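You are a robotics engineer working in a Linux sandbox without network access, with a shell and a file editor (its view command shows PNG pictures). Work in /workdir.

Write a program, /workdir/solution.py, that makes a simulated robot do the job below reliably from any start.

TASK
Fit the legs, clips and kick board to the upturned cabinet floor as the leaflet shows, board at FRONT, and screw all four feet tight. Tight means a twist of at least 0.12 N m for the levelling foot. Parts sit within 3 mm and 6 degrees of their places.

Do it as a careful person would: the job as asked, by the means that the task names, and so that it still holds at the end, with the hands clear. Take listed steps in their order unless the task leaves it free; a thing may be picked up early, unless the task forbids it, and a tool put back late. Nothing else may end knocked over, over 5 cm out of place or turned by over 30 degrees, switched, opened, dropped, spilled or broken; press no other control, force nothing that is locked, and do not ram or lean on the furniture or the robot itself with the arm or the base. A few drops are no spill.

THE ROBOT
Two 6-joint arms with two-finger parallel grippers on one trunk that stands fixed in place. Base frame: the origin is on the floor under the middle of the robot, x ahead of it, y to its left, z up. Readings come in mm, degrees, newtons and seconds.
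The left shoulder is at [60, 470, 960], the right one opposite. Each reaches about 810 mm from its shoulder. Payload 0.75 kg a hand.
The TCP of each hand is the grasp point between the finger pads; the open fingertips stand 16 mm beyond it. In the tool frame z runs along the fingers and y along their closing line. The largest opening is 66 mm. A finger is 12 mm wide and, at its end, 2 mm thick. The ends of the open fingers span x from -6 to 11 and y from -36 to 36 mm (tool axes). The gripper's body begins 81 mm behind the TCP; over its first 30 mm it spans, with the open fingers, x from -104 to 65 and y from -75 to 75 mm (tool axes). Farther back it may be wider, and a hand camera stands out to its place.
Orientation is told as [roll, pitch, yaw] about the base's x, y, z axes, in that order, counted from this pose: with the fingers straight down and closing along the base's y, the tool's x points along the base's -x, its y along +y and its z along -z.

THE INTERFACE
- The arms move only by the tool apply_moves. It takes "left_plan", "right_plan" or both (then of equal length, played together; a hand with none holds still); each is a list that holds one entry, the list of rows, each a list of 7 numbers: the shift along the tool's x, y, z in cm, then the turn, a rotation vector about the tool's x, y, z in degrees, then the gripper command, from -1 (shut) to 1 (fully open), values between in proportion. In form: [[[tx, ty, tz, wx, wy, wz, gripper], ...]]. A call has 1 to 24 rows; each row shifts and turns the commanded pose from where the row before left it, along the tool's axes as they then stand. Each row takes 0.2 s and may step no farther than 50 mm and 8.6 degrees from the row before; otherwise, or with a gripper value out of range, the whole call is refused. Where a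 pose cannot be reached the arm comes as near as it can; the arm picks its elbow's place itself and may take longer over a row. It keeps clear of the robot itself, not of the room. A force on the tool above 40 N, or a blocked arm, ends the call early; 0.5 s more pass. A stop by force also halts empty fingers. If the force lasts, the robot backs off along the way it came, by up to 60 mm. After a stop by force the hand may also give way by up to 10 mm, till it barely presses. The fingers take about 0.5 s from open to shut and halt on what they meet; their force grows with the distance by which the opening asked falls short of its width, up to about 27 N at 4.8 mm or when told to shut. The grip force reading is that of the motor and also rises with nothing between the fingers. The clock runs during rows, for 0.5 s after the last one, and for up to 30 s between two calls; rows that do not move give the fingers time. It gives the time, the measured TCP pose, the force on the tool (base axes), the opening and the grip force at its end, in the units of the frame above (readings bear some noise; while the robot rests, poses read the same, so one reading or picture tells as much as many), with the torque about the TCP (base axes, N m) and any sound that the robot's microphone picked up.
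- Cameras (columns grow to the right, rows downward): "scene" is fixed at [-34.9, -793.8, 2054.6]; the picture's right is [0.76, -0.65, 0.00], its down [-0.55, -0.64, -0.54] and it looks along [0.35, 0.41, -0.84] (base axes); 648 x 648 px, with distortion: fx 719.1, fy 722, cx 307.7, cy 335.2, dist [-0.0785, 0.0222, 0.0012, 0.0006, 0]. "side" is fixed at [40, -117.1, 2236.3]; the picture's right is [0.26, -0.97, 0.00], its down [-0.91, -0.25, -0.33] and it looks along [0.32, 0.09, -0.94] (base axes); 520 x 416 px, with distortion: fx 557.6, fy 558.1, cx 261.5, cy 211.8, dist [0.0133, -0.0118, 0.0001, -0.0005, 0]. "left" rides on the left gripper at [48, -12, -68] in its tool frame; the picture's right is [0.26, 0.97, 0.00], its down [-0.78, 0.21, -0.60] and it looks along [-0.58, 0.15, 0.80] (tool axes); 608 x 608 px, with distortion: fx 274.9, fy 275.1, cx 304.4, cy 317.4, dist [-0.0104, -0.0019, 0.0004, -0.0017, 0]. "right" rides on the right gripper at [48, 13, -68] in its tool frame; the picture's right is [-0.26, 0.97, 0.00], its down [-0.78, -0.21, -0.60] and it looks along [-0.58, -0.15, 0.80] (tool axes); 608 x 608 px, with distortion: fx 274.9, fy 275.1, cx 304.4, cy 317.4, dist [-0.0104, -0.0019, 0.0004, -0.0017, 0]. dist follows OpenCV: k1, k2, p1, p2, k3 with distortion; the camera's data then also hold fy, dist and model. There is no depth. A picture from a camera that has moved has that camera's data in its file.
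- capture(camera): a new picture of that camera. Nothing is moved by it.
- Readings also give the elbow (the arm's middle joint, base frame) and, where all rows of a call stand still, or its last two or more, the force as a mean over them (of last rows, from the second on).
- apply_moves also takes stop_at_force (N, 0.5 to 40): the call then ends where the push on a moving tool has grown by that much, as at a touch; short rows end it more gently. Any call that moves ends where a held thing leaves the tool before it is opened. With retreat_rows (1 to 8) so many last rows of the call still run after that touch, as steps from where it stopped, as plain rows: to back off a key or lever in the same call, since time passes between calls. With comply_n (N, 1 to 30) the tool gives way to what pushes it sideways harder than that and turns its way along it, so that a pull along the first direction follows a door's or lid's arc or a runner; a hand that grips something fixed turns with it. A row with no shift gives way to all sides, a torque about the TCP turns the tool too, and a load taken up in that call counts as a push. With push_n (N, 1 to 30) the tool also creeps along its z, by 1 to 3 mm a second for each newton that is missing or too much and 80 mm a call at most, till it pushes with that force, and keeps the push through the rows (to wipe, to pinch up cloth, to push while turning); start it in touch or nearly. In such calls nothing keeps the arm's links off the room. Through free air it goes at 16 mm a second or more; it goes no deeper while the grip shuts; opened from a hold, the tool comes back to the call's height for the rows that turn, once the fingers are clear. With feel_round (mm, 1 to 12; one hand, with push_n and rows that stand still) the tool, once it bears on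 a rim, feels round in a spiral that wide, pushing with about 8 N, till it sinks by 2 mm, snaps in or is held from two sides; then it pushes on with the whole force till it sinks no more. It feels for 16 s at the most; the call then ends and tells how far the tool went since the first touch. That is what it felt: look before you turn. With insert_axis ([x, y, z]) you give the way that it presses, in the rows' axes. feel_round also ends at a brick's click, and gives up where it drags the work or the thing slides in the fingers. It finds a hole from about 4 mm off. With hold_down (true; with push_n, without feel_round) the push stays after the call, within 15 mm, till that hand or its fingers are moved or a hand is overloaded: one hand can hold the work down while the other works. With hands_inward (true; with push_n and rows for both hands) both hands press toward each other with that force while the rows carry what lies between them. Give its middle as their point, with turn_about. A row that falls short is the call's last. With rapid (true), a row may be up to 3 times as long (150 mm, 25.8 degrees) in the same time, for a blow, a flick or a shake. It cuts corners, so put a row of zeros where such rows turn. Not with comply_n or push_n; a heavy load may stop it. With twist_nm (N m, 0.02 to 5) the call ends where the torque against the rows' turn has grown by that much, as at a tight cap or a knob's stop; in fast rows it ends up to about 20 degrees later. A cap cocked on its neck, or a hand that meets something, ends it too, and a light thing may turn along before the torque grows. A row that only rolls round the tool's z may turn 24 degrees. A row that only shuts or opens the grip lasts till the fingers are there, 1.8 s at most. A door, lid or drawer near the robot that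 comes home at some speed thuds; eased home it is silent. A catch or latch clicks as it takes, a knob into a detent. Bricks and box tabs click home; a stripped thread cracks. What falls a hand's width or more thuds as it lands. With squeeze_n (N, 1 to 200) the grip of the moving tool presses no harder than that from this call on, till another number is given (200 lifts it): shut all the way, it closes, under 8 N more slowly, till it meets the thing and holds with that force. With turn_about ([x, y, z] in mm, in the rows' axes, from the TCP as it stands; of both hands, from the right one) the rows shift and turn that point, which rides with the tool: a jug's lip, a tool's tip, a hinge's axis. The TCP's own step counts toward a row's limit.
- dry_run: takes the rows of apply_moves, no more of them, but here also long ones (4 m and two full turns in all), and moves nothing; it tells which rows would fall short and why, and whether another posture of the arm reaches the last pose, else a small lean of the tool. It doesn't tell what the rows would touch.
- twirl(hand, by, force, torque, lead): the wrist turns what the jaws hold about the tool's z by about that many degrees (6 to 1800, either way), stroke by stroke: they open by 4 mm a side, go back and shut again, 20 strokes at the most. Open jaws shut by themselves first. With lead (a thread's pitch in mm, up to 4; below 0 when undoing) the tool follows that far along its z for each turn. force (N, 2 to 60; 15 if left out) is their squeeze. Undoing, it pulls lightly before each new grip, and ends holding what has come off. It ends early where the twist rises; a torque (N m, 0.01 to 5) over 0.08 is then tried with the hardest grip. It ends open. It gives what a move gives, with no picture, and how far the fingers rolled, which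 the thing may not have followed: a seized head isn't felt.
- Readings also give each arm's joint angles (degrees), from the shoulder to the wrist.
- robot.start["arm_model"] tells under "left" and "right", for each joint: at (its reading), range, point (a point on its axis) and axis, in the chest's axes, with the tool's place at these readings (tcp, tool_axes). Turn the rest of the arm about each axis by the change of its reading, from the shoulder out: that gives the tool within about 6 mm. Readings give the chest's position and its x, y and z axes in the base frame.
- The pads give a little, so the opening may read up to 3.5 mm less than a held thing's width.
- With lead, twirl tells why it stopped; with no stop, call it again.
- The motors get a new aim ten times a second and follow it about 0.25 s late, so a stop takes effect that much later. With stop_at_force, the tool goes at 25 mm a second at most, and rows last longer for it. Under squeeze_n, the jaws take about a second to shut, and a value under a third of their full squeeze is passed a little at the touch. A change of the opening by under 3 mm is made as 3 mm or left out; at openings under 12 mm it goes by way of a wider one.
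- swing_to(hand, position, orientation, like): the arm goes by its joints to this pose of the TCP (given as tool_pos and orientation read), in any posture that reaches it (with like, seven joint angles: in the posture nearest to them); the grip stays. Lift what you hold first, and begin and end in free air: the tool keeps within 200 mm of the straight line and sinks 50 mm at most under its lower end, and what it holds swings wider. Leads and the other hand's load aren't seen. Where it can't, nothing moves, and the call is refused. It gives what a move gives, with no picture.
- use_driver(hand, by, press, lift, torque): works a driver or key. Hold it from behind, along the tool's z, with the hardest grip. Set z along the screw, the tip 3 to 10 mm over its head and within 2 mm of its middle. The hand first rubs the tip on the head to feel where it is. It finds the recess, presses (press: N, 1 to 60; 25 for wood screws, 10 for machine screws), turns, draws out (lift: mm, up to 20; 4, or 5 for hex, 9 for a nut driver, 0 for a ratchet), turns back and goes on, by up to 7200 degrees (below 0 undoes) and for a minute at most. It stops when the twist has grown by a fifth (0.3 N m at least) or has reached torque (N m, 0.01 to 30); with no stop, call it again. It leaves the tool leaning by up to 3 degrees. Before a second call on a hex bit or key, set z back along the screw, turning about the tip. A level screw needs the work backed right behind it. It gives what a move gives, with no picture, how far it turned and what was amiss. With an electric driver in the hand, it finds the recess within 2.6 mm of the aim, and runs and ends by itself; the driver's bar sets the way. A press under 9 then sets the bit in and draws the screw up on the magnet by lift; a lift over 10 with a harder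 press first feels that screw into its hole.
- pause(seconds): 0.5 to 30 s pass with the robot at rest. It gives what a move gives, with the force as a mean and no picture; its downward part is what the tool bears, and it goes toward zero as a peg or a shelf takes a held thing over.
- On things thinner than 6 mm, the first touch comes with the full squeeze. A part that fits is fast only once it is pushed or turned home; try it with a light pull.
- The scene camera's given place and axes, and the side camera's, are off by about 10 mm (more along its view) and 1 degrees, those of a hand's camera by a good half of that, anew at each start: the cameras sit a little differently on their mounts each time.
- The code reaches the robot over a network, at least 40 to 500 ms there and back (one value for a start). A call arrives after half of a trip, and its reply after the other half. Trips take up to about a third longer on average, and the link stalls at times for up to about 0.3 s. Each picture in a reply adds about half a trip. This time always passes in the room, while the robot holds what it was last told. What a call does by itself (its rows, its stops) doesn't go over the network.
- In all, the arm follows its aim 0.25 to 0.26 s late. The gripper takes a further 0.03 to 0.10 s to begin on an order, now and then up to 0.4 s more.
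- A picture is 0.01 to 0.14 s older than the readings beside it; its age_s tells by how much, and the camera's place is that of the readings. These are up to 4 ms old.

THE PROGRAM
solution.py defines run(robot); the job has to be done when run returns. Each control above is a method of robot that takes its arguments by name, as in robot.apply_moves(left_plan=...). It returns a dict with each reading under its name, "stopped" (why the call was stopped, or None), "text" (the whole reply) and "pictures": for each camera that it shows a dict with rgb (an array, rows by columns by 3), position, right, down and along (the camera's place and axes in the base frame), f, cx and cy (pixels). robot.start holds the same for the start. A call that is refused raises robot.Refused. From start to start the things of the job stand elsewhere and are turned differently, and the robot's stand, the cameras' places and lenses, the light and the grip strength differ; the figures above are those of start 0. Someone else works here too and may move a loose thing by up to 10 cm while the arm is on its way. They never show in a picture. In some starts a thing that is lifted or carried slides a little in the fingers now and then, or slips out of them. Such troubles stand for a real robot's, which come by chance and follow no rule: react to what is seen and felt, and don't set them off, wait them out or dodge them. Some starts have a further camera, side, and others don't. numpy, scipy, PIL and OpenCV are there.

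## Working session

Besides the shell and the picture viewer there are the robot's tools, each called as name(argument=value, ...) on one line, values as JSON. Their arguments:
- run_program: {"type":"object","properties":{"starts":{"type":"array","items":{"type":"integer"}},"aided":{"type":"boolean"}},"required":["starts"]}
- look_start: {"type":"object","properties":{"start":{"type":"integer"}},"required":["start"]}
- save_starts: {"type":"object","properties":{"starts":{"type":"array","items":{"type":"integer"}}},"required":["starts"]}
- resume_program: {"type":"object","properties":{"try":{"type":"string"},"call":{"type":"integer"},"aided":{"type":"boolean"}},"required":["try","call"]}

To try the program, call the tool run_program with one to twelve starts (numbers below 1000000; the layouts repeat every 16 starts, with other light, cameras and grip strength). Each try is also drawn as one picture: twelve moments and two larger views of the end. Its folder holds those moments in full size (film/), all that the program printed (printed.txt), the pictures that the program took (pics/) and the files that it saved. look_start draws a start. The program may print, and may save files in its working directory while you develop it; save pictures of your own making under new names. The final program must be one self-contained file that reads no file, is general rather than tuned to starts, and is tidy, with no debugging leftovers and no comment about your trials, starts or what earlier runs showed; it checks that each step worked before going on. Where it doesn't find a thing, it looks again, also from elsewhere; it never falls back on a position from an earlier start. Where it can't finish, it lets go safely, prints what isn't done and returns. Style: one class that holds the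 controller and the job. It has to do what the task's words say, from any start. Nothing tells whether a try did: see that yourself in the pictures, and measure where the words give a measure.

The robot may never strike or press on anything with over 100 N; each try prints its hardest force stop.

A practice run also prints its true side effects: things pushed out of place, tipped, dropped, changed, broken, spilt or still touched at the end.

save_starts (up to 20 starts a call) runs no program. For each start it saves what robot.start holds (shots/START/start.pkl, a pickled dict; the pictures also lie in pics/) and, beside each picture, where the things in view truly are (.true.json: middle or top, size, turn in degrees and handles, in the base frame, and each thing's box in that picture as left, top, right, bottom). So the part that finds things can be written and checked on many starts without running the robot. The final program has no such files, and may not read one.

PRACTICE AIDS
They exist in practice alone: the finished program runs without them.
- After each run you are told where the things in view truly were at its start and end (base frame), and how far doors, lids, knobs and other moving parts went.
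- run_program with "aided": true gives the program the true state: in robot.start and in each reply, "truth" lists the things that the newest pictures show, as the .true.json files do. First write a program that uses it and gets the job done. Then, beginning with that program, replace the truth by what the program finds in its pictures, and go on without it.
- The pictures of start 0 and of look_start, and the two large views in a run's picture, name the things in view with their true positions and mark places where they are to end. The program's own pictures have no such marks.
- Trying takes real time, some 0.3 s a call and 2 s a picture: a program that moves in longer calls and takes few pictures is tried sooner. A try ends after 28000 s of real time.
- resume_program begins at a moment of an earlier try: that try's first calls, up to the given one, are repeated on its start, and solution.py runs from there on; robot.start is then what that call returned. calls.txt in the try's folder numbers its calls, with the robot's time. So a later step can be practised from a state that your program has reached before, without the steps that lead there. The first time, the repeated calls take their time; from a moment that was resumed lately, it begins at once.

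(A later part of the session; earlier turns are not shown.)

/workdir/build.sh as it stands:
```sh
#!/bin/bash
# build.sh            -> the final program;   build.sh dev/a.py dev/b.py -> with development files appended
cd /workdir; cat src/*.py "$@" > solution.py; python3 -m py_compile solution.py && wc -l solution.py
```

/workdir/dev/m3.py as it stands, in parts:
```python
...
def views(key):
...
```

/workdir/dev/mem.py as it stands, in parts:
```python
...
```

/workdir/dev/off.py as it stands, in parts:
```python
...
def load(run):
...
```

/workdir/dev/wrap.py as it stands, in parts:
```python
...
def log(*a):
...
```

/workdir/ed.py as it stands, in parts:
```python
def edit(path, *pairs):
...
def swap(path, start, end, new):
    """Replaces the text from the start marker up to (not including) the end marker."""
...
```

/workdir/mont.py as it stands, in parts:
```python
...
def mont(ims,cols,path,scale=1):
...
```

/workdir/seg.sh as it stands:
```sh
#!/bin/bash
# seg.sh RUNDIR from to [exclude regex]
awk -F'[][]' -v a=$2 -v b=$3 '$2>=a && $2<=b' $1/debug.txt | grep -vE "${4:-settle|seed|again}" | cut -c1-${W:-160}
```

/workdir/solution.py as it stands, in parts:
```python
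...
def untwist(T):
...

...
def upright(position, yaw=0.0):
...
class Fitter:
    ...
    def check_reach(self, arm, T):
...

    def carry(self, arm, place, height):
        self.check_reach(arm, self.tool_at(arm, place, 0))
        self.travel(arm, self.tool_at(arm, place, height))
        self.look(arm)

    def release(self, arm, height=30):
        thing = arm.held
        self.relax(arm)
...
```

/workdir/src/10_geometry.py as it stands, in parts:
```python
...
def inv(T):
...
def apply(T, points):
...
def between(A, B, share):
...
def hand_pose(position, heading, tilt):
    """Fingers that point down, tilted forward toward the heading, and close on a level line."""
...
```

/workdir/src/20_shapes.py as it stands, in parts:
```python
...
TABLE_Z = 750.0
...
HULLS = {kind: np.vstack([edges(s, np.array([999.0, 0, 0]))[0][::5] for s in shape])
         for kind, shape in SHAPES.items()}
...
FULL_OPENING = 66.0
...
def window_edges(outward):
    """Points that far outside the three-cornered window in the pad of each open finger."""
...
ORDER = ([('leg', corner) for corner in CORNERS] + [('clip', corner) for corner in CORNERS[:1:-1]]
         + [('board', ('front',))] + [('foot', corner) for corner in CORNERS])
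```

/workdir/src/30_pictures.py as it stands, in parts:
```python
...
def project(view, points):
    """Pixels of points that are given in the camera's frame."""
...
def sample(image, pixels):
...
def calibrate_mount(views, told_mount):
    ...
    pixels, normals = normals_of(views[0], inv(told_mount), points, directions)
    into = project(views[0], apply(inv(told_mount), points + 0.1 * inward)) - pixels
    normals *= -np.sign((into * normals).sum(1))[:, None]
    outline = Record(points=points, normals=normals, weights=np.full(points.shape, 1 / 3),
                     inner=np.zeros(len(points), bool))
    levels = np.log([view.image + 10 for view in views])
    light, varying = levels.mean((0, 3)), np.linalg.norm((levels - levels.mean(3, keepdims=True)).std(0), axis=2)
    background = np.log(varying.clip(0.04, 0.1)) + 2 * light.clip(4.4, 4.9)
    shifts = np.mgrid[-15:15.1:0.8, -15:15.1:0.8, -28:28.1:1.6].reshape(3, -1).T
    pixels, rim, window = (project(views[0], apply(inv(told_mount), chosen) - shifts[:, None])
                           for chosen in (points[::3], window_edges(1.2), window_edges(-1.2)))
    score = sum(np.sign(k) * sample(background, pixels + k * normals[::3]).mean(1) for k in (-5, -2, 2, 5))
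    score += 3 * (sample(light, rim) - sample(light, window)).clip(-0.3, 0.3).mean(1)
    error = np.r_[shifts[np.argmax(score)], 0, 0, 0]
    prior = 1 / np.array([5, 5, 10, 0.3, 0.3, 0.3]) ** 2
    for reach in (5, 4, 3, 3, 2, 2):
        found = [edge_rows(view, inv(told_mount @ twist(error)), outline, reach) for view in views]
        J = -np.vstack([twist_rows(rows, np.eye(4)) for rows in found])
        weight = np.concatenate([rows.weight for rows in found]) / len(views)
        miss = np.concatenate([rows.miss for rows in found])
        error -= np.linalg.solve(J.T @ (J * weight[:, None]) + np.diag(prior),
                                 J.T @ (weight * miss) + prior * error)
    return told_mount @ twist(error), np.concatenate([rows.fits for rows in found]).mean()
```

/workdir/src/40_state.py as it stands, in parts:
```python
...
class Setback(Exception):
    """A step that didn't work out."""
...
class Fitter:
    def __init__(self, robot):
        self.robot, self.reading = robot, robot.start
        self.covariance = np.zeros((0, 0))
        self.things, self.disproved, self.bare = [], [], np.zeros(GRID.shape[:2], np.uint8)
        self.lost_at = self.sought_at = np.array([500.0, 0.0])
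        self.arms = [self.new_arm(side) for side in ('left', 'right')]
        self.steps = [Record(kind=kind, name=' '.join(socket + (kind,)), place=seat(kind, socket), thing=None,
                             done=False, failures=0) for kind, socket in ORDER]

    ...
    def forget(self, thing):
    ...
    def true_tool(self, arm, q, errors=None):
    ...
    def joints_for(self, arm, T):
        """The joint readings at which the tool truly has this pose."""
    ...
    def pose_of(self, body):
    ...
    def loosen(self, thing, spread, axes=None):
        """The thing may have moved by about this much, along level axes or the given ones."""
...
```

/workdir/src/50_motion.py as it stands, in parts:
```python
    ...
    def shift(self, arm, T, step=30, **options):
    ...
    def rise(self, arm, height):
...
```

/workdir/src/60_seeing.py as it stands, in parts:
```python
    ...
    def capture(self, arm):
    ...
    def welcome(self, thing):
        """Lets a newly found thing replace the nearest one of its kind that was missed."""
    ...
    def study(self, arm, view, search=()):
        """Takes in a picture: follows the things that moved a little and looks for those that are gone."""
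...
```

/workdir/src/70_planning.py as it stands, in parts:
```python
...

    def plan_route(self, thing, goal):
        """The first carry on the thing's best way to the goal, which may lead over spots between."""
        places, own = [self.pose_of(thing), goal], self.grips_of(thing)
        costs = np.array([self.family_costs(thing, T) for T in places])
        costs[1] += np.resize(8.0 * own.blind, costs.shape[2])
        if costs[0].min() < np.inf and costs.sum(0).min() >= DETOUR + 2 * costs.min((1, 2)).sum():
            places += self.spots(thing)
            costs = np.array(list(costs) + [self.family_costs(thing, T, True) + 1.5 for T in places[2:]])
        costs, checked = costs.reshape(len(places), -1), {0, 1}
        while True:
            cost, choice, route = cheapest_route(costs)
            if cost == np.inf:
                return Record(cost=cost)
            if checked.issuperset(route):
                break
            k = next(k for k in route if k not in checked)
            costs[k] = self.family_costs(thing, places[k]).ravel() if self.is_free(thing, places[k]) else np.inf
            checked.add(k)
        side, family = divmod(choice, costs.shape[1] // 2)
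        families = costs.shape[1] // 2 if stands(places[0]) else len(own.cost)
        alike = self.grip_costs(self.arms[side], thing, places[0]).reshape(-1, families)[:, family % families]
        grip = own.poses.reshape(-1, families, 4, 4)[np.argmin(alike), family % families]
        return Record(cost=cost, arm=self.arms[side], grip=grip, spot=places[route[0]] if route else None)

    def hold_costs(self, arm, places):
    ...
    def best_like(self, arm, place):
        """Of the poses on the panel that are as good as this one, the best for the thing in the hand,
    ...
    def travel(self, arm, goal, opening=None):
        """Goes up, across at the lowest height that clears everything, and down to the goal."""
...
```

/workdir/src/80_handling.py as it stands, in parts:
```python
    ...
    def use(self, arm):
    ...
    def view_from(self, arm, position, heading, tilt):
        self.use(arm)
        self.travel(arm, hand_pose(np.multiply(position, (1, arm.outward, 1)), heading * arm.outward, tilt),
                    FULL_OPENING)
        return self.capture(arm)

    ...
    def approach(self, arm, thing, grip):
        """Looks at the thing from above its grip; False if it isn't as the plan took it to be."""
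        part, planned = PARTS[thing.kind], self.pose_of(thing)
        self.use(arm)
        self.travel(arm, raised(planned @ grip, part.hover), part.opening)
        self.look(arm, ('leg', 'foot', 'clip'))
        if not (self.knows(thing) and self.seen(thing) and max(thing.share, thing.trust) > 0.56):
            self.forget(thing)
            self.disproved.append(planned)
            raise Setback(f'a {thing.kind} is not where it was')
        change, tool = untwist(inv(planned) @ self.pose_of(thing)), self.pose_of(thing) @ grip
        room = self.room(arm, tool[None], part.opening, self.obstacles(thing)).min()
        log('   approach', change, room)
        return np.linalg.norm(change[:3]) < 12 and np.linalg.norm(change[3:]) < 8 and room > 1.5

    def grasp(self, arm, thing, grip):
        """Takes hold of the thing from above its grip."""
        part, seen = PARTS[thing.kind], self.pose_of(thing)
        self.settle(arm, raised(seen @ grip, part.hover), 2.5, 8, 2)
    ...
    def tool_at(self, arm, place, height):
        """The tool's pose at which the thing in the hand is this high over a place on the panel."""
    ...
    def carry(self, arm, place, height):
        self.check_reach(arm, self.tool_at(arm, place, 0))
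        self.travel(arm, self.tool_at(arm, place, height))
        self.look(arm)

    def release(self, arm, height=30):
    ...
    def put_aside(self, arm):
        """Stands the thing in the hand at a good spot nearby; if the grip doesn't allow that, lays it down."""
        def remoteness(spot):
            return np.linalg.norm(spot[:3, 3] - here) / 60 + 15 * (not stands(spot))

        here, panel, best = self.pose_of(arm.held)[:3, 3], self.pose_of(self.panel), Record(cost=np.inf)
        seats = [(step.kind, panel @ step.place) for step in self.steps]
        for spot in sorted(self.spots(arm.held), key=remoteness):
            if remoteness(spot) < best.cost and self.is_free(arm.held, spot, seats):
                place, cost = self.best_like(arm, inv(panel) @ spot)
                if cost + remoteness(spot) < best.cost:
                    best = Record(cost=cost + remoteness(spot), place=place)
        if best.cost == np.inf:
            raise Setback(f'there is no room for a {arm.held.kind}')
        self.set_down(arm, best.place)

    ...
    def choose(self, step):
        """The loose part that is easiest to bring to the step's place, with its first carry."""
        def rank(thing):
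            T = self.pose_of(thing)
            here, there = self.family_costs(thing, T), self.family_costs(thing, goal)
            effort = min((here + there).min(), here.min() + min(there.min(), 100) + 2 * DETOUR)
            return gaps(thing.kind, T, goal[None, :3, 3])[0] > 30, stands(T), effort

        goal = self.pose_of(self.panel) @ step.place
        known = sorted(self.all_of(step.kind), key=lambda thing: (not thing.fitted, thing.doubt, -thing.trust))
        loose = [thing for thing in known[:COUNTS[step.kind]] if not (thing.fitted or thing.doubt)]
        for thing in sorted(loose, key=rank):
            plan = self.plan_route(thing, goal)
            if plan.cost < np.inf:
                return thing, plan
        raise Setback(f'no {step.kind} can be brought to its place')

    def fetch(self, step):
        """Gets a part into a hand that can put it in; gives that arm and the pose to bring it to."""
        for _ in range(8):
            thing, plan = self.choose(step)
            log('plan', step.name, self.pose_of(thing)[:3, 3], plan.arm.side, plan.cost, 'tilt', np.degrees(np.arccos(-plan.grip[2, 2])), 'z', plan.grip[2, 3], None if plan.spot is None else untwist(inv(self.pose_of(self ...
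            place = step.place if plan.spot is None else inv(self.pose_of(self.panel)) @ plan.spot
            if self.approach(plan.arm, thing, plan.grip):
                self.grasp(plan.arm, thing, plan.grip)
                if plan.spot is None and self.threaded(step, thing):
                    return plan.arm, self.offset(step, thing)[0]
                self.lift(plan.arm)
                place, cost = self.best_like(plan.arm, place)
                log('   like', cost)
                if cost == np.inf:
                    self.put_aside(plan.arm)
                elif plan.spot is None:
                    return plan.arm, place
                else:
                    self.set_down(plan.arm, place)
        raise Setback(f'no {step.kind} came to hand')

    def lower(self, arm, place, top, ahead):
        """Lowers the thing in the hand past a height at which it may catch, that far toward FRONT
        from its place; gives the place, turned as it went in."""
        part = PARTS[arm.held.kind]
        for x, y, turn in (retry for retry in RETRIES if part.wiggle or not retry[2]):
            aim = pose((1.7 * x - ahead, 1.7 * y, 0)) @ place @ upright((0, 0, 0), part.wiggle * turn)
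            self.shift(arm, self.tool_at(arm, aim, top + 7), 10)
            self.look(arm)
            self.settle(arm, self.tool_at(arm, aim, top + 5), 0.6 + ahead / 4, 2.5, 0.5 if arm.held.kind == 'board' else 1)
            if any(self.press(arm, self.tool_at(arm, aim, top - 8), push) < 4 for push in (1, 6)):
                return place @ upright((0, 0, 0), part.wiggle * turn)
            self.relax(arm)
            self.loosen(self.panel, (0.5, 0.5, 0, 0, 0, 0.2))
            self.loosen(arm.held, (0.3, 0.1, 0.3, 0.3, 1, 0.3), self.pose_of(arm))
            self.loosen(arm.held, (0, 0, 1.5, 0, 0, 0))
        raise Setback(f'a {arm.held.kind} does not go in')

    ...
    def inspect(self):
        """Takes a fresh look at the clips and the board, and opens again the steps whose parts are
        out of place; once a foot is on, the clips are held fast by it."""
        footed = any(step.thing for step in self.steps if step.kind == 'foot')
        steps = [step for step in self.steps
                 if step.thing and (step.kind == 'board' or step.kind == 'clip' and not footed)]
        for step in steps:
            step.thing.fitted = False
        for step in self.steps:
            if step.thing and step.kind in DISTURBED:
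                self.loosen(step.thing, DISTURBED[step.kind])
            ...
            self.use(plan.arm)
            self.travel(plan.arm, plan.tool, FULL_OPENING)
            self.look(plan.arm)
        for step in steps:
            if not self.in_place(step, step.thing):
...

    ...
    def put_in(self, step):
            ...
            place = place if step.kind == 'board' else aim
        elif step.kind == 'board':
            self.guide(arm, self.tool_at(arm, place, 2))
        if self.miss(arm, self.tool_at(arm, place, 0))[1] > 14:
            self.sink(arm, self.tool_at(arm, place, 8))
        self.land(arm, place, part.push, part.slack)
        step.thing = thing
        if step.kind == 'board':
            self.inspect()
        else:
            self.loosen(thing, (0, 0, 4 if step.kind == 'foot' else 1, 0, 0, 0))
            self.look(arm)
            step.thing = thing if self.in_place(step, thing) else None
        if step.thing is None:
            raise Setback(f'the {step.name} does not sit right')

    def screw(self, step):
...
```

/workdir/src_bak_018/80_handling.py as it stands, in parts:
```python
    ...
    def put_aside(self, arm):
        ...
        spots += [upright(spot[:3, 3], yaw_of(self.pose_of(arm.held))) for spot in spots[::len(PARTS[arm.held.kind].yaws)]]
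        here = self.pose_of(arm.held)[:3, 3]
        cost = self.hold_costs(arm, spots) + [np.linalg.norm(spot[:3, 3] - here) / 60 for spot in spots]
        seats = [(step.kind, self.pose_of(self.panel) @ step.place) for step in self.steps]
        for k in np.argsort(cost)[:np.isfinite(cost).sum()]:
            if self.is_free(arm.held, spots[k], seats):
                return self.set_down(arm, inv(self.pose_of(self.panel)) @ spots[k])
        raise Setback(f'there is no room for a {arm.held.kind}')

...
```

```bash
cd /workdir && cat > dev/doubts.py <<'EOF'
import re, sys, collections, numpy as np
shares = []
for run in sys.argv[1:]:
    low, dou = [], collections.defaultdict(int)
    for l in open(run + '/debug.txt'):
        if '  look ' not in l: continue
        n = int(l.split()[2]); held = 'H' in l
        for k, i, h, s, p, q in re.findall(r' ([a-z]{2})(\d+)(H?):([\d.]+)/(\d+)(\?*)', l):
            if k == 'pa' and int(p) >= 40:
                shares.append(float(s))
                if float(s) < 0.6: low.append(f'{n}{"H" if held else ""}:{s}/{p}')
            if q: dou[k + i] = max(dou[k + i], len(q))
    print(run[5:], 'panel', low[:8], dict(dou))
print(np.percentile(shares, [0.1, 1, 5, 50]), len(shares))
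EOF
python3 dev/doubts.py runs/020_start* runs/023_start* runs/024_start*; W=170 ./seg.sh runs/024_start68 112 150 'seed|again|look'
```

```text
020_start42 panel ['667:0.56/169', '673:0.55/166', '679:0.51/167', '689:0.35/195'] {'cl3': 4, 'bo4': 3}
020_start43 panel [] {'bo1': 1}
020_start44 panel [] {'fo11': 1, 'fo12': 1}
020_start45 panel [] {}
020_start46 panel [] {'le9': 1}
020_start47 panel ['145H:0.56/138'] {'le5': 7, 'le7': 2, 'le8': 1, 'bo1': 2}
020_start48 panel [] {'bo1': 6}
020_start49 panel [] {}
020_start50 panel [] {}
020_start51 panel [] {}
020_start52 panel [] {'fo11': 1, 'bo2': 1}
020_start53 panel [] {'fo12': 1}
023_start54 panel [] {'cl13': 3, 'bo1': 1}
023_start55 panel [] {'bo1': 6}
023_start56 panel [] {'cl4': 1, 'fo12': 1, 'fo11': 31}
023_start57 panel ['605:0.45/76', '613H:0.45/65'] {'bo1': 1}
023_start58 panel [] {'bo3': 9}
023_start59 panel [] {'cl2': 3}
023_start60 panel [] {}
023_start61 panel ['36H:0.39/100'] {}
023_start62 panel [] {'fo9': 1, 'bo1': 11}
023_start63 panel [] {}
023_start64 panel ['422:0.52/46'] {'le7': 1}
023_start65 panel [] {'cl5': 1, 'fo6': 1}
024_start66 panel [] {}
024_start67 panel [] {'le6': 1, 'bo2': 1}
024_start68 panel [] {}
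024_start69 panel [] {}
024_start70 panel [] {}
024_start71 panel [] {}
024_start72 panel [] {'bo1': 1}
024_start73 panel ['39H:0.05/190', '41H:0.01/170', '47:0.04/137'] {'pa0': 3, 'le8': 15, 'fo12': 1}
024_start74 panel [] {'fo8': 1, 'bo3': 9}
024_start75 panel ['31:0.50/105', '35H:0.26/97', '81:0.53/110', '85H:0.59/69'] {'pa0': 1, 'fo10': 3, 'bo1': 1}
024_start78 panel ['488:0.57/51'] {'bo1': 1}
024_start81 panel [] {'cl3': 1, 'bo3': 1}
[0.38128 0.71    0.821   0.96   ] 4783
[114]        in hand [  33.74    0.11   35.81   59.51 -128.3   -22.03]
[116]        in hand [  33.81    0.15   35.64   59.5  -128.15  -22.03]
[116]    settle [2.2  1.54 0.5 ] [0. 0. 0. 0. 0. 0.]
[117]    settle [ 1.63 -2.08  0.31] [0. 0. 0. 0. 0. 0.]
[118]    settle [ 0.85 -0.66  0.27] [ 0.56  0.59  1.04  0.02 -0.14 -0.06]
[119]    settle [ 0.46 -0.25  0.15] [ 0.86  0.89  1.37  0.09 -0.22 -0.15]
[120]    pressed [2.52 6.48 0.72] [-4.3, -5.6, 9.5]
[121]    pressed [1.16 4.97 0.74] [-4.8, -3.4, 14.5]
[124]        in hand [  35.39   -0.09   35.95   58.78 -126.75  -23.06]
[124]    settle [ 0.29 -3.18  2.18] [ 0.86  0.89  1.37  0.09 -0.22 -0.15]
[125]    settle [ 0.45 -0.18  0.15] [ 0.86  0.89  1.37  0.09 -0.22 -0.15]
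[126]    pressed [1.02 4.07 0.68] [4.2, 7.2, 10.2]
[127]    pressed [1.36 3.93 0.4 ] [-2.7, -0.1, 16.8]
[128]    pressed [ 3.64 11.19  1.59] [7.9, 11.1, 18.8]
[129]    pressed [ 4.34 10.69  1.3 ] [12.4, 19.7, 27.2]
[129] SETBACK a leg does not come down
[131]        in hand [  36.     -0.03   35.06   57.61 -124.96  -23.75]
[131]    settle [ 0.62 14.45  2.18] [0. 0. 0. 0. 0. 0.]
[132]    settle [ 1.78 -2.22  0.39] [0. 0. 0. 0. 0. 0.]
[133]    pressed [ 1.   -0.64  0.45] [-10.2, -11.0, 7.7]
[137] plan front left leg [488.23  49.65 767.95] right 1.51 tilt 40.0 z 48.93 None
[139]    approach [-0.03 -0.13  0.01  0.02 -0.03 -0.03] 16.54
[139]    settle [ 2.56 -5.3   0.77] [0. 0. 0. 0. 0. 0.]
[140]    settle [ 1.41 -4.4   0.71] [0. 0. 0. 0. 0. 0.]
[144]    settle [1.76 2.62 0.27] [0. 0. 0. 0. 0. 0.]
[145]    settle [ 3.07 -2.01  0.36] [0. 0. 0. 0. 0. 0.]
[146]    settle [ 2.17 -0.97  0.42] [ 0.05  1.5   1.    0.17 -0.04 -0.05]
[147]    settle [ 2.12 -0.31  0.41] [ 0.27  2.56  1.49  0.32 -0.1   0.08]
[148]    settle [ 0.62 -0.08  0.12] [ 0.88  1.69  1.64  0.31 -0.24 -0.07]
[149]    width 30.0 33.4
```

```bash
cd /workdir && W=170 ./seg.sh runs/024_start81 126 140 'again|settle'; W=170 ./seg.sh runs/024_start81 362 392 'seed|again'; grep SETBACK runs/024_start81/debug.txt; W=170 ./seg.sh runs/024_start75 138 152 'again|settle'
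```

```text
[129]   look 129 right 3.2s pa0:0.98/294 le1:0.63/35 bo4:0.89/140 re5:0.61/38 le10:0.94/68 le11:1.00/21
[129]    offset front right leg [ 0.03  0.4  -0.51  0.55 -0.36  0.21] 0.94 68
[129] CHECKPOINT front_right_leg call 129 time 338.8
[129] plan front right clip [638.04 375.15 749.99] left 5.95 tilt 30.0 z 20.91 None
[132]   look 132 left 5.3s cl3:0.00/118? bo4:0.88/33 re5:0.63/90
[132] SETBACK a clip is not where it was
[134] search ['clip']
[136]     seed clip [716. 377.] 0.91 155
[136]     seed clip [524.02 -20.31] 0.0 0
[136]   look 136 left 3.5s pa0:0.95/224 cl2:0.92/97 bo3:1.00/39 re4:0.92/88 le6:0.98/59 cl12:0.91/155
[136] plan front right clip [716.16 377.18 750.  ] left 6.36 tilt 30.0 z 20.91 None
[138]     seed clip [523.86 -19.79] 0.0 0
[138]   look 138 left 1.7s pa0:1.00/22 bo3:1.00/27 cl12:0.94/183
[138]    approach [-0.52  0.84 -0.   -0.    0.02  0.45] 6.22
[363]   look 363 right 3.1s pa0:0.93/194 le1:0.97/33 fo5:0.84/80 fo7:0.81/83 fo8:0.64/28 le10:0.90/86 fo11:0.87/92
[363]    approach [ 0.14 -0.32  0.    0.03 -0.03 -0.  ] 14.83
[363]    settle [ 2.6  -2.74  0.48] [0. 0. 0. 0. 0. 0.]
[364]    settle [ 2.41 -2.6   0.32] [0. 0. 0. 0. 0. 0.]
[367]   look 367 right 2.1s pa0:0.98/81 le1:1.00/49 fo5:0.56/25 fo7:0.58/71 fo8:0.79/29 le10:0.77/103 fo11:0.98/92
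[367]    settle [4.23 2.73 0.43] [0. 0. 0. 0. 0. 0.]
[368]    settle [ 2.75 -2.55  0.41] [0. 0. 0. 0. 0. 0.]
[369]    settle [ 2.25 -3.11  0.37] [ 0.8   1.12  1.27  0.1  -0.16  0.08]
[370]    settle [ 1.05 -2.34  0.22] [ 1.16  2.18  2.77  0.17 -0.26 -0.06]
[371]    settle [0.92 0.8  0.17] [ 1.47  2.61  3.94  0.27 -0.32 -0.06]
[372]    width 50.4 33.2
[374]   look 374 right 6.4s pa0:0.98/93 fo5:0.53/55 fo7H:0.64/47 fo8:0.49/37 le10:0.78/77 fo11:0.98/46
[374]        in hand [  28.9     0.21   23.28   64.42 -111.3   -33.24]
[374]    like 2.69
[374] CHECKPOINT held_rear_right_foot call 374 time 998.7
[376]   look 376 right 3.3s pa0:0.98/103 le1:0.95/37 fo7H:0.86/59 le10:0.88/65 fo11:0.82/100
[376]        in hand [  27.76    0.4    21.45   66.91 -116.1   -30.52]
[378]   look 378 right 1.3s pa0:0.98/120 le1:0.95/38 fo7H:0.92/51 le10:0.91/64 fo11:0.82/106
[378]        in hand [  27.82    0.38   21.39   66.85 -116.14  -30.62]
[378] SETBACK the hand cannot reach the place
[380]   look 380 right 1.9s pa0:0.85/99 fo7H:0.85/53 fo8:0.64/42
[380]        in hand [  27.73    0.42   21.52   67.02 -116.16  -30.52]
[380]    settle [ 0.84 12.21  0.47] [0. 0. 0. 0. 0. 0.]
[381]    settle [ 2.85 -1.17  0.37] [0. 0. 0. 0. 0. 0.]
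[382]    settle [ 2.09 -0.21  0.26] [-0.    1.43  0.58 -0.14  0.01  0.13]
[383]    settle [ 1.73 -1.73  0.48] [ 0.26  2.43  0.69 -0.19 -0.07  0.22]
[384]    pressed [0.73 4.7  0.42] [-12.5, -8.2, 10.8]
[385]    pressed [1.03 3.46 0.36] [-6.6, -4.7, 14.6]
[389]   look 389 right 1.7s pa0:0.64/107 fo5:0.95/59 fo7:0.92/85 fo8:0.81/74
[389] plan rear right foot [ 619.35 -136.51  750.15] right 9.86 tilt 55.0 z 36.73 None
[391]   look 391 right 3.0s pa0:0.74/110 fo5:0.90/58 fo7:0.94/93 fo8:0.73/90
[391]    approach [ 0.22 -0.13 -0.01  0.03 -0.03 -0.89] 15.06
[391]    settle [3.12 0.11 0.85] [0. 0. 0. 0. 0. 0.]
[392]    settle [ 2.61 -2.24  0.22] [0. 0. 0. 0. 0. 0.]
[132] SETBACK a clip is not where it was
[378] SETBACK the hand cannot reach the place
[406] SETBACK the hand cannot reach the place
[138]   look 138 right 1.9s le9H:0.67/92 fo11:0.75/73
[138]        in hand [  32.7     0.09   37.12   12.31 -139.24   -4.28]
[138]    like 0.75
[138] CHECKPOINT held_front_right_leg call 138 time 329.0
[140]   look 140 right 5.9s pa0:0.93/164 re2:0.95/43 le9H:0.78/82 fo10:0.00/54? fo11:0.93/104 fo12:0.30/27
[140]        in hand [  32.78    0.09   37.11   12.39 -139.04   -4.27]
[142]   look 142 right 5.6s pa0:0.87/135 le9H:0.78/77 fo10:0.02/51?? fo11:0.94/86
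[142]        in hand [  32.83    0.1    37.08   12.51 -138.92   -4.29]
[143]    pressed [0.22 1.66 0.26] [5.0, 4.3, 5.4]
[144]    pressed [ 0.28 -0.68  0.02] [-0.9, -2.3, 10.3]
[148]   look 148 right 4.4s pa0:0.95/126 le6:0.50/22 le9:0.90/63 fo10:0.02/53??? fo11:0.93/80
[148]    offset front right leg [-0.14 -0.24 -0.05  0.09  0.07  0.06] 0.9 63
[148] CHECKPOINT front_right_leg call 148 time 357.0
[148] search ['foot']
[150]     seed foot [ 659. -283.] 0.9 82
[150]   look 150 right 3.8s pa0:0.97/122 fo5:0.97/35 fo10:0.78/90 fo11:0.99/104 fo12:0.90/82
[150] plan front right clip [574.38 320.64 750.  ] left 11.42 tilt 15.0 z 20.82 [-85.   0.  18.  -0.   0. -30.]
```

```bash
cd /workdir && grep -E "look.*bo[0-9]+:[0-9.]+/[0-9]+\?" runs/024_start74/debug.txt runs/023_start62/debug.txt runs/023_start58/debug.txt | cut -c1-150 | awk 'NR%4==1'; grep -E "look.*le5:[0-9.]+/[0-9]+\?" runs/020_start47/debug.txt | cut -c1-150 | head -3; cat fits.py; W=150 ./seg.sh runs/024_start81 393 440 'seed|again|look|hand \[' | head -40
```

```text
runs/024_start74/debug.txt:[628]   look 628 right 3.1s pa0:0.78/180 cl2:0.64/81 bo3:0.32/146? re4:0.70/176 fo5:0.95/56 le6:0.52/23 fo7:0.79/109 le10:0
runs/024_start74/debug.txt:[652]   look 652 right 2.5s pa0:0.80/206 cl1:0.88/24 cl2:0.72/81 bo3:0.35/149????? re4:0.70/176 fo5:0.93/68 fo7:0.78/111 le
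runs/024_start74/debug.txt:[677]   look 677 right 2.5s pa0:0.80/196 cl1:0.74/27 cl2:0.79/78 bo3:0.31/147????????? re4:0.70/176 fo5:0.95/61 fo7:0.73/11
runs/023_start62/debug.txt:[695]   look 695 left 1.5s pa0:0.92/61 bo1:0.14/42???? re2:0.84/170 cl3:0.67/27 le5:0.50/20 fo9:0.89/116 fo10:0.82/95
runs/023_start62/debug.txt:[716]   look 716 left 1.2s pa0:0.84/44 bo1:0.07/41???????? re2:0.88/138 fo9:0.92/117 fo10:0.75/93
runs/023_start62/debug.txt:[740]   look 740 right 1.3s pa0:0.78/59 bo1:0.07/0????????? fo12H:0.81/86
runs/023_start58/debug.txt:[599]   look 599 left 1.3s pa0:0.95/76 cl2:0.76/74 bo3:0.28/46? re4:0.87/104 fo7:0.95/73
runs/023_start58/debug.txt:[622]   look 622 left 1.3s pa0:0.96/84 cl2:0.88/74 bo3:0.31/49????? re4:0.85/105 fo7:1.00/71
runs/023_start58/debug.txt:[656]   look 656 left 1.0s pa0:0.93/74 cl2:0.84/74 bo3:0.24/54????????? re4:0.83/115 fo7:0.99/68
runs/023_start58/debug.txt:[673]   look 673 right 2.2s pa0:0.99/186 bo3:0.24/0????????? re4:0.79/105 fo5H:0.39/74 le6:0.90/58 le11:1.00/23
import sys,glob,cv2
from mont import mont
d=sys.argv[1]; cols=int(sys.argv[2]); sc=float(sys.argv[3]); ims=[]
for n in sys.argv[4:]:
    for p in sorted(glob.glob(f'{d}/st/fit_{int(n):04d}_*.jpg')): ims.append(cv2.imread(p))
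mont(ims,cols,'v/a.png',sc)
[393]    settle [ 1.11 -0.56  0.23] [ 0.07  1.3   1.12 -0.06 -0.08  0.05]
[396]    settle [2.88 2.57 0.61] [ 0.07  1.3   1.12 -0.06 -0.08  0.05]
[397]    settle [ 1.67 -0.68  0.24] [ 0.07  1.3   1.12 -0.06 -0.08  0.05]
[398]    settle [ 1.32 -1.2   0.37] [ 0.52  2.01  1.46 -0.04 -0.19  0.08]
[399]    settle [0.58 0.11 0.17] [ 0.78  2.61  2.06  0.   -0.36  0.16]
[400]    width 49.8 33.3
[402]    like 2.86
[402] CHECKPOINT held_rear_right_foot call 402 time 1069.8
[406] SETBACK the hand cannot reach the place
[408]    settle [ 2.4  11.07  0.7 ] [0. 0. 0. 0. 0. 0.]
[409]    settle [ 3.08 -2.23  0.45] [0. 0. 0. 0. 0. 0.]
[410]    settle [ 1.76 -0.33  0.08] [ 0.73  1.35  1.12 -0.01 -0.17  0.15]
[411]    pressed [2.58 4.4  0.62] [-8.0, -6.2, 11.5]
[412]    pressed [1.41 3.18 0.3 ] [-2.4, -0.9, 13.6]
[416] plan rear right foot [ 619.7  -137.25  750.13] right 9.85 tilt 55.0 z 36.73 None
[418]    approach [ 0.18 -0.03  0.01  0.03 -0.02 -0.09] 15.09
[418]    settle [1.98 1.77 0.33] [0. 0. 0. 0. 0. 0.]
[421]    settle [3.75 2.27 0.75] [0. 0. 0. 0. 0. 0.]
[422]    settle [ 1.41 -2.18  0.25] [0. 0. 0. 0. 0. 0.]
[423]    settle [ 1.42 -1.48  0.33] [ 0.13  0.69  1.09 -0.03 -0.11  0.05]
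[424]    settle [0.41 1.69 0.2 ] [ 0.06  1.4   1.83 -0.14 -0.13  0.17]
[425]    settle [0.86 0.82 0.23] [ 0.    1.6   0.98 -0.1  -0.07  0.24]
[426]    width 49.8 33.1
[428]    like 2.48
[428] CHECKPOINT held_rear_right_foot call 428 time 1133.3
[432]    settle [2.41 4.09 0.18] [0. 0. 0. 0. 0. 0.]
[433]    settle [ 2.3  -2.05  0.33] [0. 0. 0. 0. 0. 0.]
[434]    settle [ 2.82 -1.41  0.44] [ 0.34  1.1   1.02 -0.02 -0.16 -0.04]
[435]    settle [1.68 3.72 0.17] [ 0.45  2.5   1.73  0.19 -0.22 -0.  ]
[436]    settle [1.5  0.93 0.44] [-0.01  3.21  0.23  0.13 -0.2   0.06]
[437]    settle [ 0.32 -0.12  0.27] [ 0.2   2.49 -0.24 -0.05 -0.1  -0.  ]
[438]    pressed [ 1.24 -6.14  0.42] [-3.0, -1.7, 3.9]
[439]    pressed [ 0.72 -0.46  0.17] [-11.6, -9.5, 3.5]
```

```bash
cd /workdir && python3 - <<'EOF'
import cv2
from mont import mont
ims=[cv2.imread(f'runs/{r}/st/fit_{n:04d}_0.jpg') for r,n in (('024_start74',652),('023_start62',716),('023_start58',622),('024_start75',35),('020_start42',689),('024_start81',378))]
mont(ims,3,'v/a.png',0.62)
EOF
```

```text
(no output)
```

View /workdir/v/a.png

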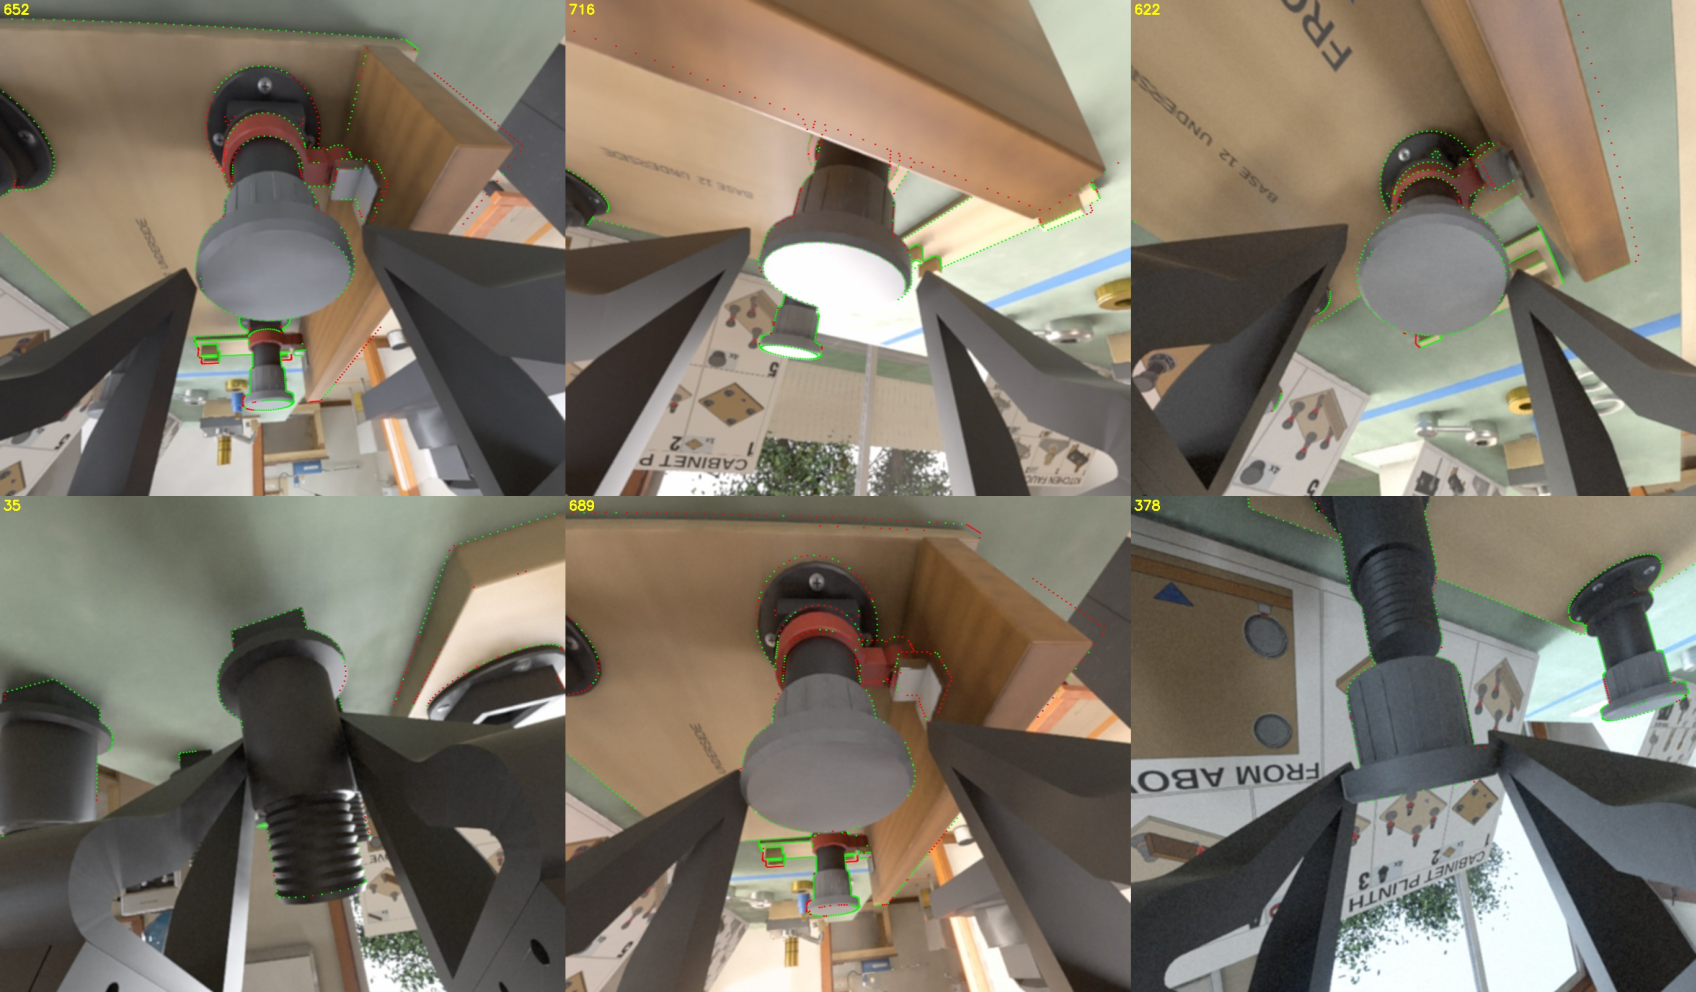

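```bash
cd /workdir && sed -n 105,166p src/10_geometry.py; cat > /tmp/r.py <<'EOF'
exec(open('/workdir/dev/off.py').read())
run='runs/024_start81'
for n in (374,376,378,380,402,404,406,408,428,430,432):
    d, side, read, opening, search = pickle.load(gzip.open(f'{run}/st/{n:04d}.pkl.gz')); f=Fitter.__new__(Fitter); f.__dict__.update(d); arm=f.arms[1]
    step=f.steps[8]; place,c=f.best_like(arm,step.place)
    out=[]
    for h in (0,21):
        T=f.tool_at(arm,place,h); q=f.joints_for(arm,T); out+=[np.linalg.norm(f.true_tool(arm,q)[:3,3]-T[:3,3]), q[2]]
    print(n,'tilt in hand',np.degrees(np.arccos(-arm.held.local[2,2])).round(1),'cost',round(c,1),np.array(out),'errors',arm.errors[:12].round(1))
EOF
python3 /tmp/r.py; grep "in hand" runs/024_start81/debug.txt | awk -F'[][]' '$2>=374 && $2<=440'
```

```text
def hand_pose(position, heading, tilt):
    """Fingers that point down, tilted forward toward the heading, and close on a level line."""
    return pose(position, rot_z(heading) @ rot_y(-tilt) @ FINGERS_DOWN)


# ---------------------------------------------------------------- arm kinematics
# Joints: base, shoulder, elbow, forearm roll, wrist pitch, wrist roll.

UPPER_ARM, ELBOW_OFFSET, FOREARM, HAND = 305.85, 11.227, 300.0, 199.7
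REACH = 602.0

# The range that is used of each joint, and over how many degrees the cost of nearing its ends falls off.
JOINT_LOW = np.array([-120, -60, 30, -125, 6, -168])
JOINT_HIGH = np.array([120, 68, 165, 125, 120, 168])
JOINT_EASE = np.array([5, 2.5, 10, 5, 5, 5])

# The joints are soft: degrees by which they sag and stick (in part for each metre of lever on
# which the hand's weight acts), and the N m that a degree of lead gives.
SAG = np.array([0, -2.9, -0.7, 0, -2.0, 0])
FRICTION = np.array([0.1, 0.35, 0.25, 0.14, 0.14, 0.14])
FRICTION_BY_LOAD = np.array([0, 1.85, 0, 0, 0, 0])
STIFFNESS = np.array([2.7, 2.7, 2.7, 1.0, 1.0, 1.0])


def links(shoulder, q):
    """The tool's pose, and a point and the axis of each joint."""
    upper = rot_z(q[0]) @ rot_y(q[1])
    fore = upper @ rot_y(q[2])
    rolled = fore @ rot_z(q[3])
    tool = rolled @ rot_y(q[4]) @ rot_z(q[5])
    elbow = shoulder + UPPER_ARM * (upper @ rot_y(ELBOW_OFFSET))[:, 2]
    wrist = elbow + FOREARM * fore[:, 2]
    points = np.array([shoulder, shoulder, elbow, wrist, wrist, wrist])
    axes = np.array([(0, 0, 1), upper[:, 1], upper[:, 1], fore[:, 2], rolled[:, 1], tool[:, 2]])
    return pose(wrist + HAND * tool[:, 2], tool), points, axes


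def forward(shoulder, q):
    return links(shoulder, q)[0]


def inverse(shoulder, T, limit=605.0):
    """Joint angles for tool poses; beyond the limit the wrist is drawn toward the shoulder."""
    x, y, z = (T[..., :3, 3] - HAND * T[..., :3, 2] - shoulder).T
    span = np.clip(np.sqrt(x * x + y * y + z * z), 50, limit)
    bend = np.arccos((span ** 2 - UPPER_ARM ** 2 - FOREARM ** 2) / (2 * UPPER_ARM * FOREARM))
    lean = (np.arctan2(np.hypot(x, y), z)
            - np.arctan2(FOREARM * np.sin(bend), UPPER_ARM + FOREARM * np.cos(bend)))
    base, offset = np.arctan2(y, x), np.radians(ELBOW_OFFSET)
    M = Rotation.from_euler('zy', -np.transpose([base, lean + bend])).as_matrix() @ T[..., :3, :3]
    return np.degrees([base, lean - offset, bend + offset, np.arctan2(M[..., 1, 2], M[..., 0, 2]),
                       np.arccos(M[..., 2, 2].clip(-1, 1)), np.arctan2(M[..., 2, 1], -M[..., 2, 0])]).T


def levers(shoulder, q, behind=0.0):
    """Torque on each joint (N m) of 1 N that pulls down at a point behind the TCP."""
    T, points, axes = links(shoulder, q)
    at = T[:3, 3] - behind * T[:3, 2]
    return (np.cross(at - points, (0, 0, -1)) * axes).sum(1) / 1000


374 tilt in hand 55.0 cost 2.6 [ 0.   39.43  0.   38.16] errors [ 3.9  0.9  1.  -0.9  0.3 -0.2  2.3  0.5  1.8  0.1 -0.4  0. ]
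376 tilt in hand 54.9 cost 2.7 [ 0.   39.21  0.   37.96] errors [ 3.9  0.9  0.9 -0.9  0.3 -0.2  2.3  0.5  1.7  0.1 -0.5  0. ]
378 tilt in hand 49.4 cost inf [15.71 24.15 17.63 24.15] errors [ 4.1  1.   1.1 -0.9  0.3 -0.2  2.3  0.5  1.7  0.1 -0.5  0. ]
380 tilt in hand 49.4 cost inf [16.08 24.15 17.99 24.15] errors [ 4.2  1.1  1.1 -0.9  0.2 -0.1  2.3  0.5  1.8  0.1 -0.4  0. ]
402 tilt in hand 55.2 cost 2.7 [ 0.   39.71  0.   38.48] errors [ 4.1  1.   1.  -0.9  0.2 -0.1  2.3  0.5  1.8  0.1 -0.4  0. ]
404 tilt in hand 54.5 cost 2.9 [ 0.   38.59  0.   37.26] errors [ 4.   0.9  1.1 -0.9  0.2 -0.1  2.3  0.5  1.7  0.1 -0.4  0. ]
406 tilt in hand 49.6 cost inf [16.24 24.15 18.15 24.15] errors [ 4.   1.   1.2 -0.9  0.2 -0.1  2.3  0.5  1.7  0.1 -0.4 -0. ]
408 tilt in hand 49.7 cost inf [16.64 24.15 18.54 24.15] errors [ 4.1  1.   1.2 -0.9  0.2 -0.1  2.3  0.5  1.7  0.1 -0.4 -0. ]
428 tilt in hand 54.9 cost 2.6 [ 0.   39.73  0.   38.48] errors [ 4.1  0.9  1.1 -0.9  0.1 -0.1  2.3  0.5  1.7  0.1 -0.4 -0. ]
430 tilt in hand 55.7 cost 2.5 [ 0.   40.37  0.   39.23] errors [ 4.1  0.9  1.1 -0.9  0.1 -0.1  2.3  0.5  1.7  0.1 -0.4  0. ]
432 tilt in hand 55.3 cost 2.5 [ 0.   40.15  0.   38.93] errors [ 4.1  1.   1.2 -0.9  0.1 -0.1  2.3  0.5  1.7  0.1 -0.4 -0. ]
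[374]        in hand [  28.9     0.21   23.28   64.42 -111.3   -33.24]
[376]        in hand [  27.76    0.4    21.45   66.91 -116.1   -30.52]
[378]        in hand [  27.82    0.38   21.39   66.85 -116.14  -30.62]
[380]        in hand [  27.73    0.42   21.52   67.02 -116.16  -30.52]
[402]        in hand [  29.4     0.06   23.47   64.42 -111.78  -33.26]
[404]        in hand [  28.82    0.24   20.74   66.72 -116.02  -30.79]
[406]        in hand [  28.89    0.25   20.65   66.67 -116.01  -30.87]
[408]        in hand [  28.87    0.3    20.77   66.74 -115.92  -30.82]
[428]        in hand [  29.48   -0.32   22.58   64.38 -110.62  -34.13]
[430]        in hand [  29.79   -0.53   23.37   64.74 -110.86  -33.92]
[432]        in hand [  29.82   -0.62   23.45   64.73 -110.73  -33.96]
```

```bash
cd /workdir && cat > /tmp/e.py <<'EOF'
from ed import *
swap('30', "    shifts = np.mgrid[-15:15.1:0.8", "    prior = 1 / np.array([5, 5, 10", '''
    def score(shifts):
        pixels, rim, window = (project(views[0], apply(inv(told_mount), chosen) - shifts[:, None])
                               for chosen in (points[::3], window_edges(1.2), window_edges(-1.2)))
        return (sum(np.sign(k) * sample(background, pixels + k * normals[::3]).mean(1) for k in (-5, -2, 2, 5))
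                + 3 * (sample(light, rim) - sample(light, window)).clip(-0.3, 0.3).mean(1))

    shifts = np.mgrid[-15:15.1:0.8, -15:15.1:0.8, -28:28.1:1.6].reshape(3, -1).T
    error = np.r_[shifts[np.argmax(np.hstack([score(part) for part in np.array_split(shifts, 30)]))], 0, 0, 0]
''')
edit('60', """                self.forget(thing)

    def look(self, arm, search=()):
        view = self.capture(arm)
        self.study(arm, view, search)
        return view
""", """                self.forget(thing)
        view.slopes.clear()

    def look(self, arm, search=(), at_panel=False):
        \"\"\"Takes in a new picture. No plan holds if the panel has moved far, or is missed where it matters.\"\"\"
        before = apply(self.pose_of(self.panel), HULLS['panel'])
        self.study(arm, self.capture(arm), search)
        moved = np.abs(apply(self.pose_of(self.panel), HULLS['panel']) - before).max()
        if moved > 15 or at_panel and self.panel.doubt:
            raise Setback('the panel is not where it was')
""")
edit('70', '''    def plan_route(self, thing, goal):
        """The first carry on the thing's best way to the goal, which may lead over spots between."""
''', '''    def plan_route(self, thing, goal, tried=()):
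        """The first carry on the thing's best way to the goal, which may lead over spots between;
        holds that were tried at the goal before are less welcome."""
''', """        costs[1] += np.resize(8.0 * own.blind, costs.shape[2])
""", """        costs[1] += np.resize([8.0 * blind + 2 * tried.count(k) for k, blind in enumerate(own.blind)], costs.shape[2])
""", """        return Record(cost=cost, arm=self.arms[side], grip=grip, spot=places[route[0]] if route else None)
""", """        return Record(cost=cost, arm=self.arms[side], grip=grip, hold=family % len(own.cost),
                      spot=places[route[0]] if route else None)
""")
edit('40', """                             done=False, failures=0) for kind, socket in ORDER]""", """                             done=False, failures=0, tried=[]) for kind, socket in ORDER]""")
edit('80', """        self.travel(arm, hand_pose(np.multiply(position, (1, arm.outward, 1)), heading * arm.outward, tilt),
                    FULL_OPENING)
""", """        self.travel(arm, hand_pose(np.multiply(position, (1, arm.outward, 1)), heading * arm.outward, tilt),
                    None if arm.held else FULL_OPENING)
""", """        self.travel(arm, self.tool_at(arm, place, height))
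        self.look(arm)
""", """        self.travel(arm, self.tool_at(arm, place, height))
        self.look(arm, at_panel=True)
""", """            self.shift(arm, self.tool_at(arm, aim, top + 7), 10)
            self.look(arm)
""", """            self.shift(arm, self.tool_at(arm, aim, top + 7), 10)
            self.look(arm, at_panel=True)
""", """        here, panel, best = self.pose_of(arm.held)[:3, 3], self.pose_of(self.panel), Record(cost=np.inf)
""", """        here = self.pose_of(arm.held)[:3, 3]
        if self.panel.doubt:
            self.rise(arm, max(0, TABLE_Z + 150 - here[2]))
            self.search(['panel'])
            self.use(arm)
        panel, best = self.pose_of(self.panel), Record(cost=np.inf)
""", """            plan = self.plan_route(thing, goal)
            if plan.cost < np.inf:
""", """            plan = self.plan_route(thing, goal, step.tried)
            if plan.cost < np.inf:
""", """                elif plan.spot is None:
                    return plan.arm, place
""", """                elif plan.spot is None:
                    step.tried.append(plan.hold)
                    return plan.arm, place
""", """        step.thing = thing
        if step.kind == 'board':
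            self.inspect()
        else:
            self.loosen(thing, (0, 0, 4 if step.kind == 'foot' else 1, 0, 0, 0))
            self.look(arm)
""", """        if step.kind == 'board':
            step.thing = thing
            self.inspect()
        else:
            self.loosen(thing, (0, 0, 4 if step.kind == 'foot' else 1, 0, 0, 0))
            self.look(arm, at_panel=True)
""", """        if step.thing is None:
            self.put_in(step)
""", """        if step.thing is None or not step.thing.fitted:
            self.put_in(step)
""", "            self.look(plan.arm)\n", "            self.look(plan.arm, at_panel=True)\n")
EOF
PYTHONPATH=/workdir python3 /tmp/e.py; OMP_NUM_THREADS=1 python3 dev/mem.py | tr '\n' ';'
```

```text
imported peak 82 now 82;loaded peak 107 now 98;views peak 146 now 146;mount peak 225 now 160;study peak 225 now 150;study peak 225 now 161;study peak 225 now 161;study peak 225 now 161;mount peak 237 now 161;study peak 237 now 162;study peak 237 now 162;study peak 237 now 162;study peak 237 now 192;choose peak 237 now 192;choose peak 237 now 192;choose peak 237 now 192;
```

```bash
cd /workdir && for d in runs/018_start* runs/020_start* runs/023_start* runs/024_start*; do n=$(grep -E "is not where it was|search \[" $d/debug.txt | head -2 | sed -E 's/SETBACK //' | tr '\n' ' '); [ -n "$n" ] && echo "$d $n"; done
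```

```text
runs/018_start23 [26] search ['board'] [28] search ['board'] 
runs/018_start30 [91] search ['leg'] [93] search ['leg'] 
runs/018_start31 [252] search ['board'] [261] search ['board'] 
runs/020_start44 [407] a foot is not where it was [409] search ['foot'] 
runs/020_start46 [26] search ['foot'] [28] search ['foot'] 
runs/020_start49 [70] search ['leg'] [85] search ['leg'] 
runs/020_start50 [707] search ['foot'] 
runs/020_start52 [584] a foot is not where it was [586] search ['foot'] 
runs/023_start56 [771] a clip is not where it was [773] search ['clip'] 
runs/023_start59 [217] search ['clip'] [219] search ['clip'] 
runs/023_start65 [156] a clip is not where it was [158] search ['clip'] 
runs/024_start73 [47] search ['panel'] [315] search ['foot'] 
runs/024_start75 [148] search ['foot'] 
runs/024_start81 [132] a clip is not where it was [134] search ['clip'] 
```

```bash
cd /workdir && cat > /tmp/e.py <<'EOF'
from ed import *
edit('80', """    def carry(self, arm, place, height):
        self.check_reach(arm, self.tool_at(arm, place, 0))
        self.travel(arm, self.tool_at(arm, place, height))
        self.look(arm, at_panel=True)
""", """    def carry(self, arm, place, height):
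        \"\"\"Brings the thing in the hand over a place, with a first look from above all that stands there.\"\"\"
        self.check_reach(arm, self.tool_at(arm, place, 0))
        for level in sorted({height, max(height, 120 - place[2, 3])}, reverse=True):
            self.travel(arm, self.tool_at(arm, place, level))
            self.look(arm, at_panel=True)
""")
EOF
PYTHONPATH=/workdir python3 /tmp/e.py; cat > dev/kick.py <<'EOF'

# ---- development: the belief about the panel is displaced now and then, as if the panel had been moved
_lift = Fitter.lift; KICKS = {}
def lift(self, arm):
    if not KICKS:
        KICKS['rng'] = np.random.default_rng(int(abs(self.robot.start['left_tool_pos'][0]) * 10)); KICKS['n'] = 0
        KICKS['at'] = {int(KICKS['rng'].integers(1, 6)), int(KICKS['rng'].integers(6, 13))}
    _lift(self, arm); KICKS['n'] += 1; rng = KICKS['rng']
    if KICKS['n'] in KICKS['at']:
        a = rng.uniform(0, 2 * np.pi); d = rng.uniform(25, 90)
        k = upright((d * np.cos(a), 0.6 * d * np.sin(a), 0), rng.uniform(-10, 10)); self.panel.local = self.panel.local @ k
        log('!! KICK', untwist(k), arm.held.kind)
Fitter.lift = lift
EOF
grep -n "def travel" -A16 src/70_planning.py >/dev/null; ./build.sh dev/rec.py dev/wrap.py dev/kick.py && python3 -c "import ast;ast.parse(open('solution.py').read())"
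```

```text
2136 solution.py
```

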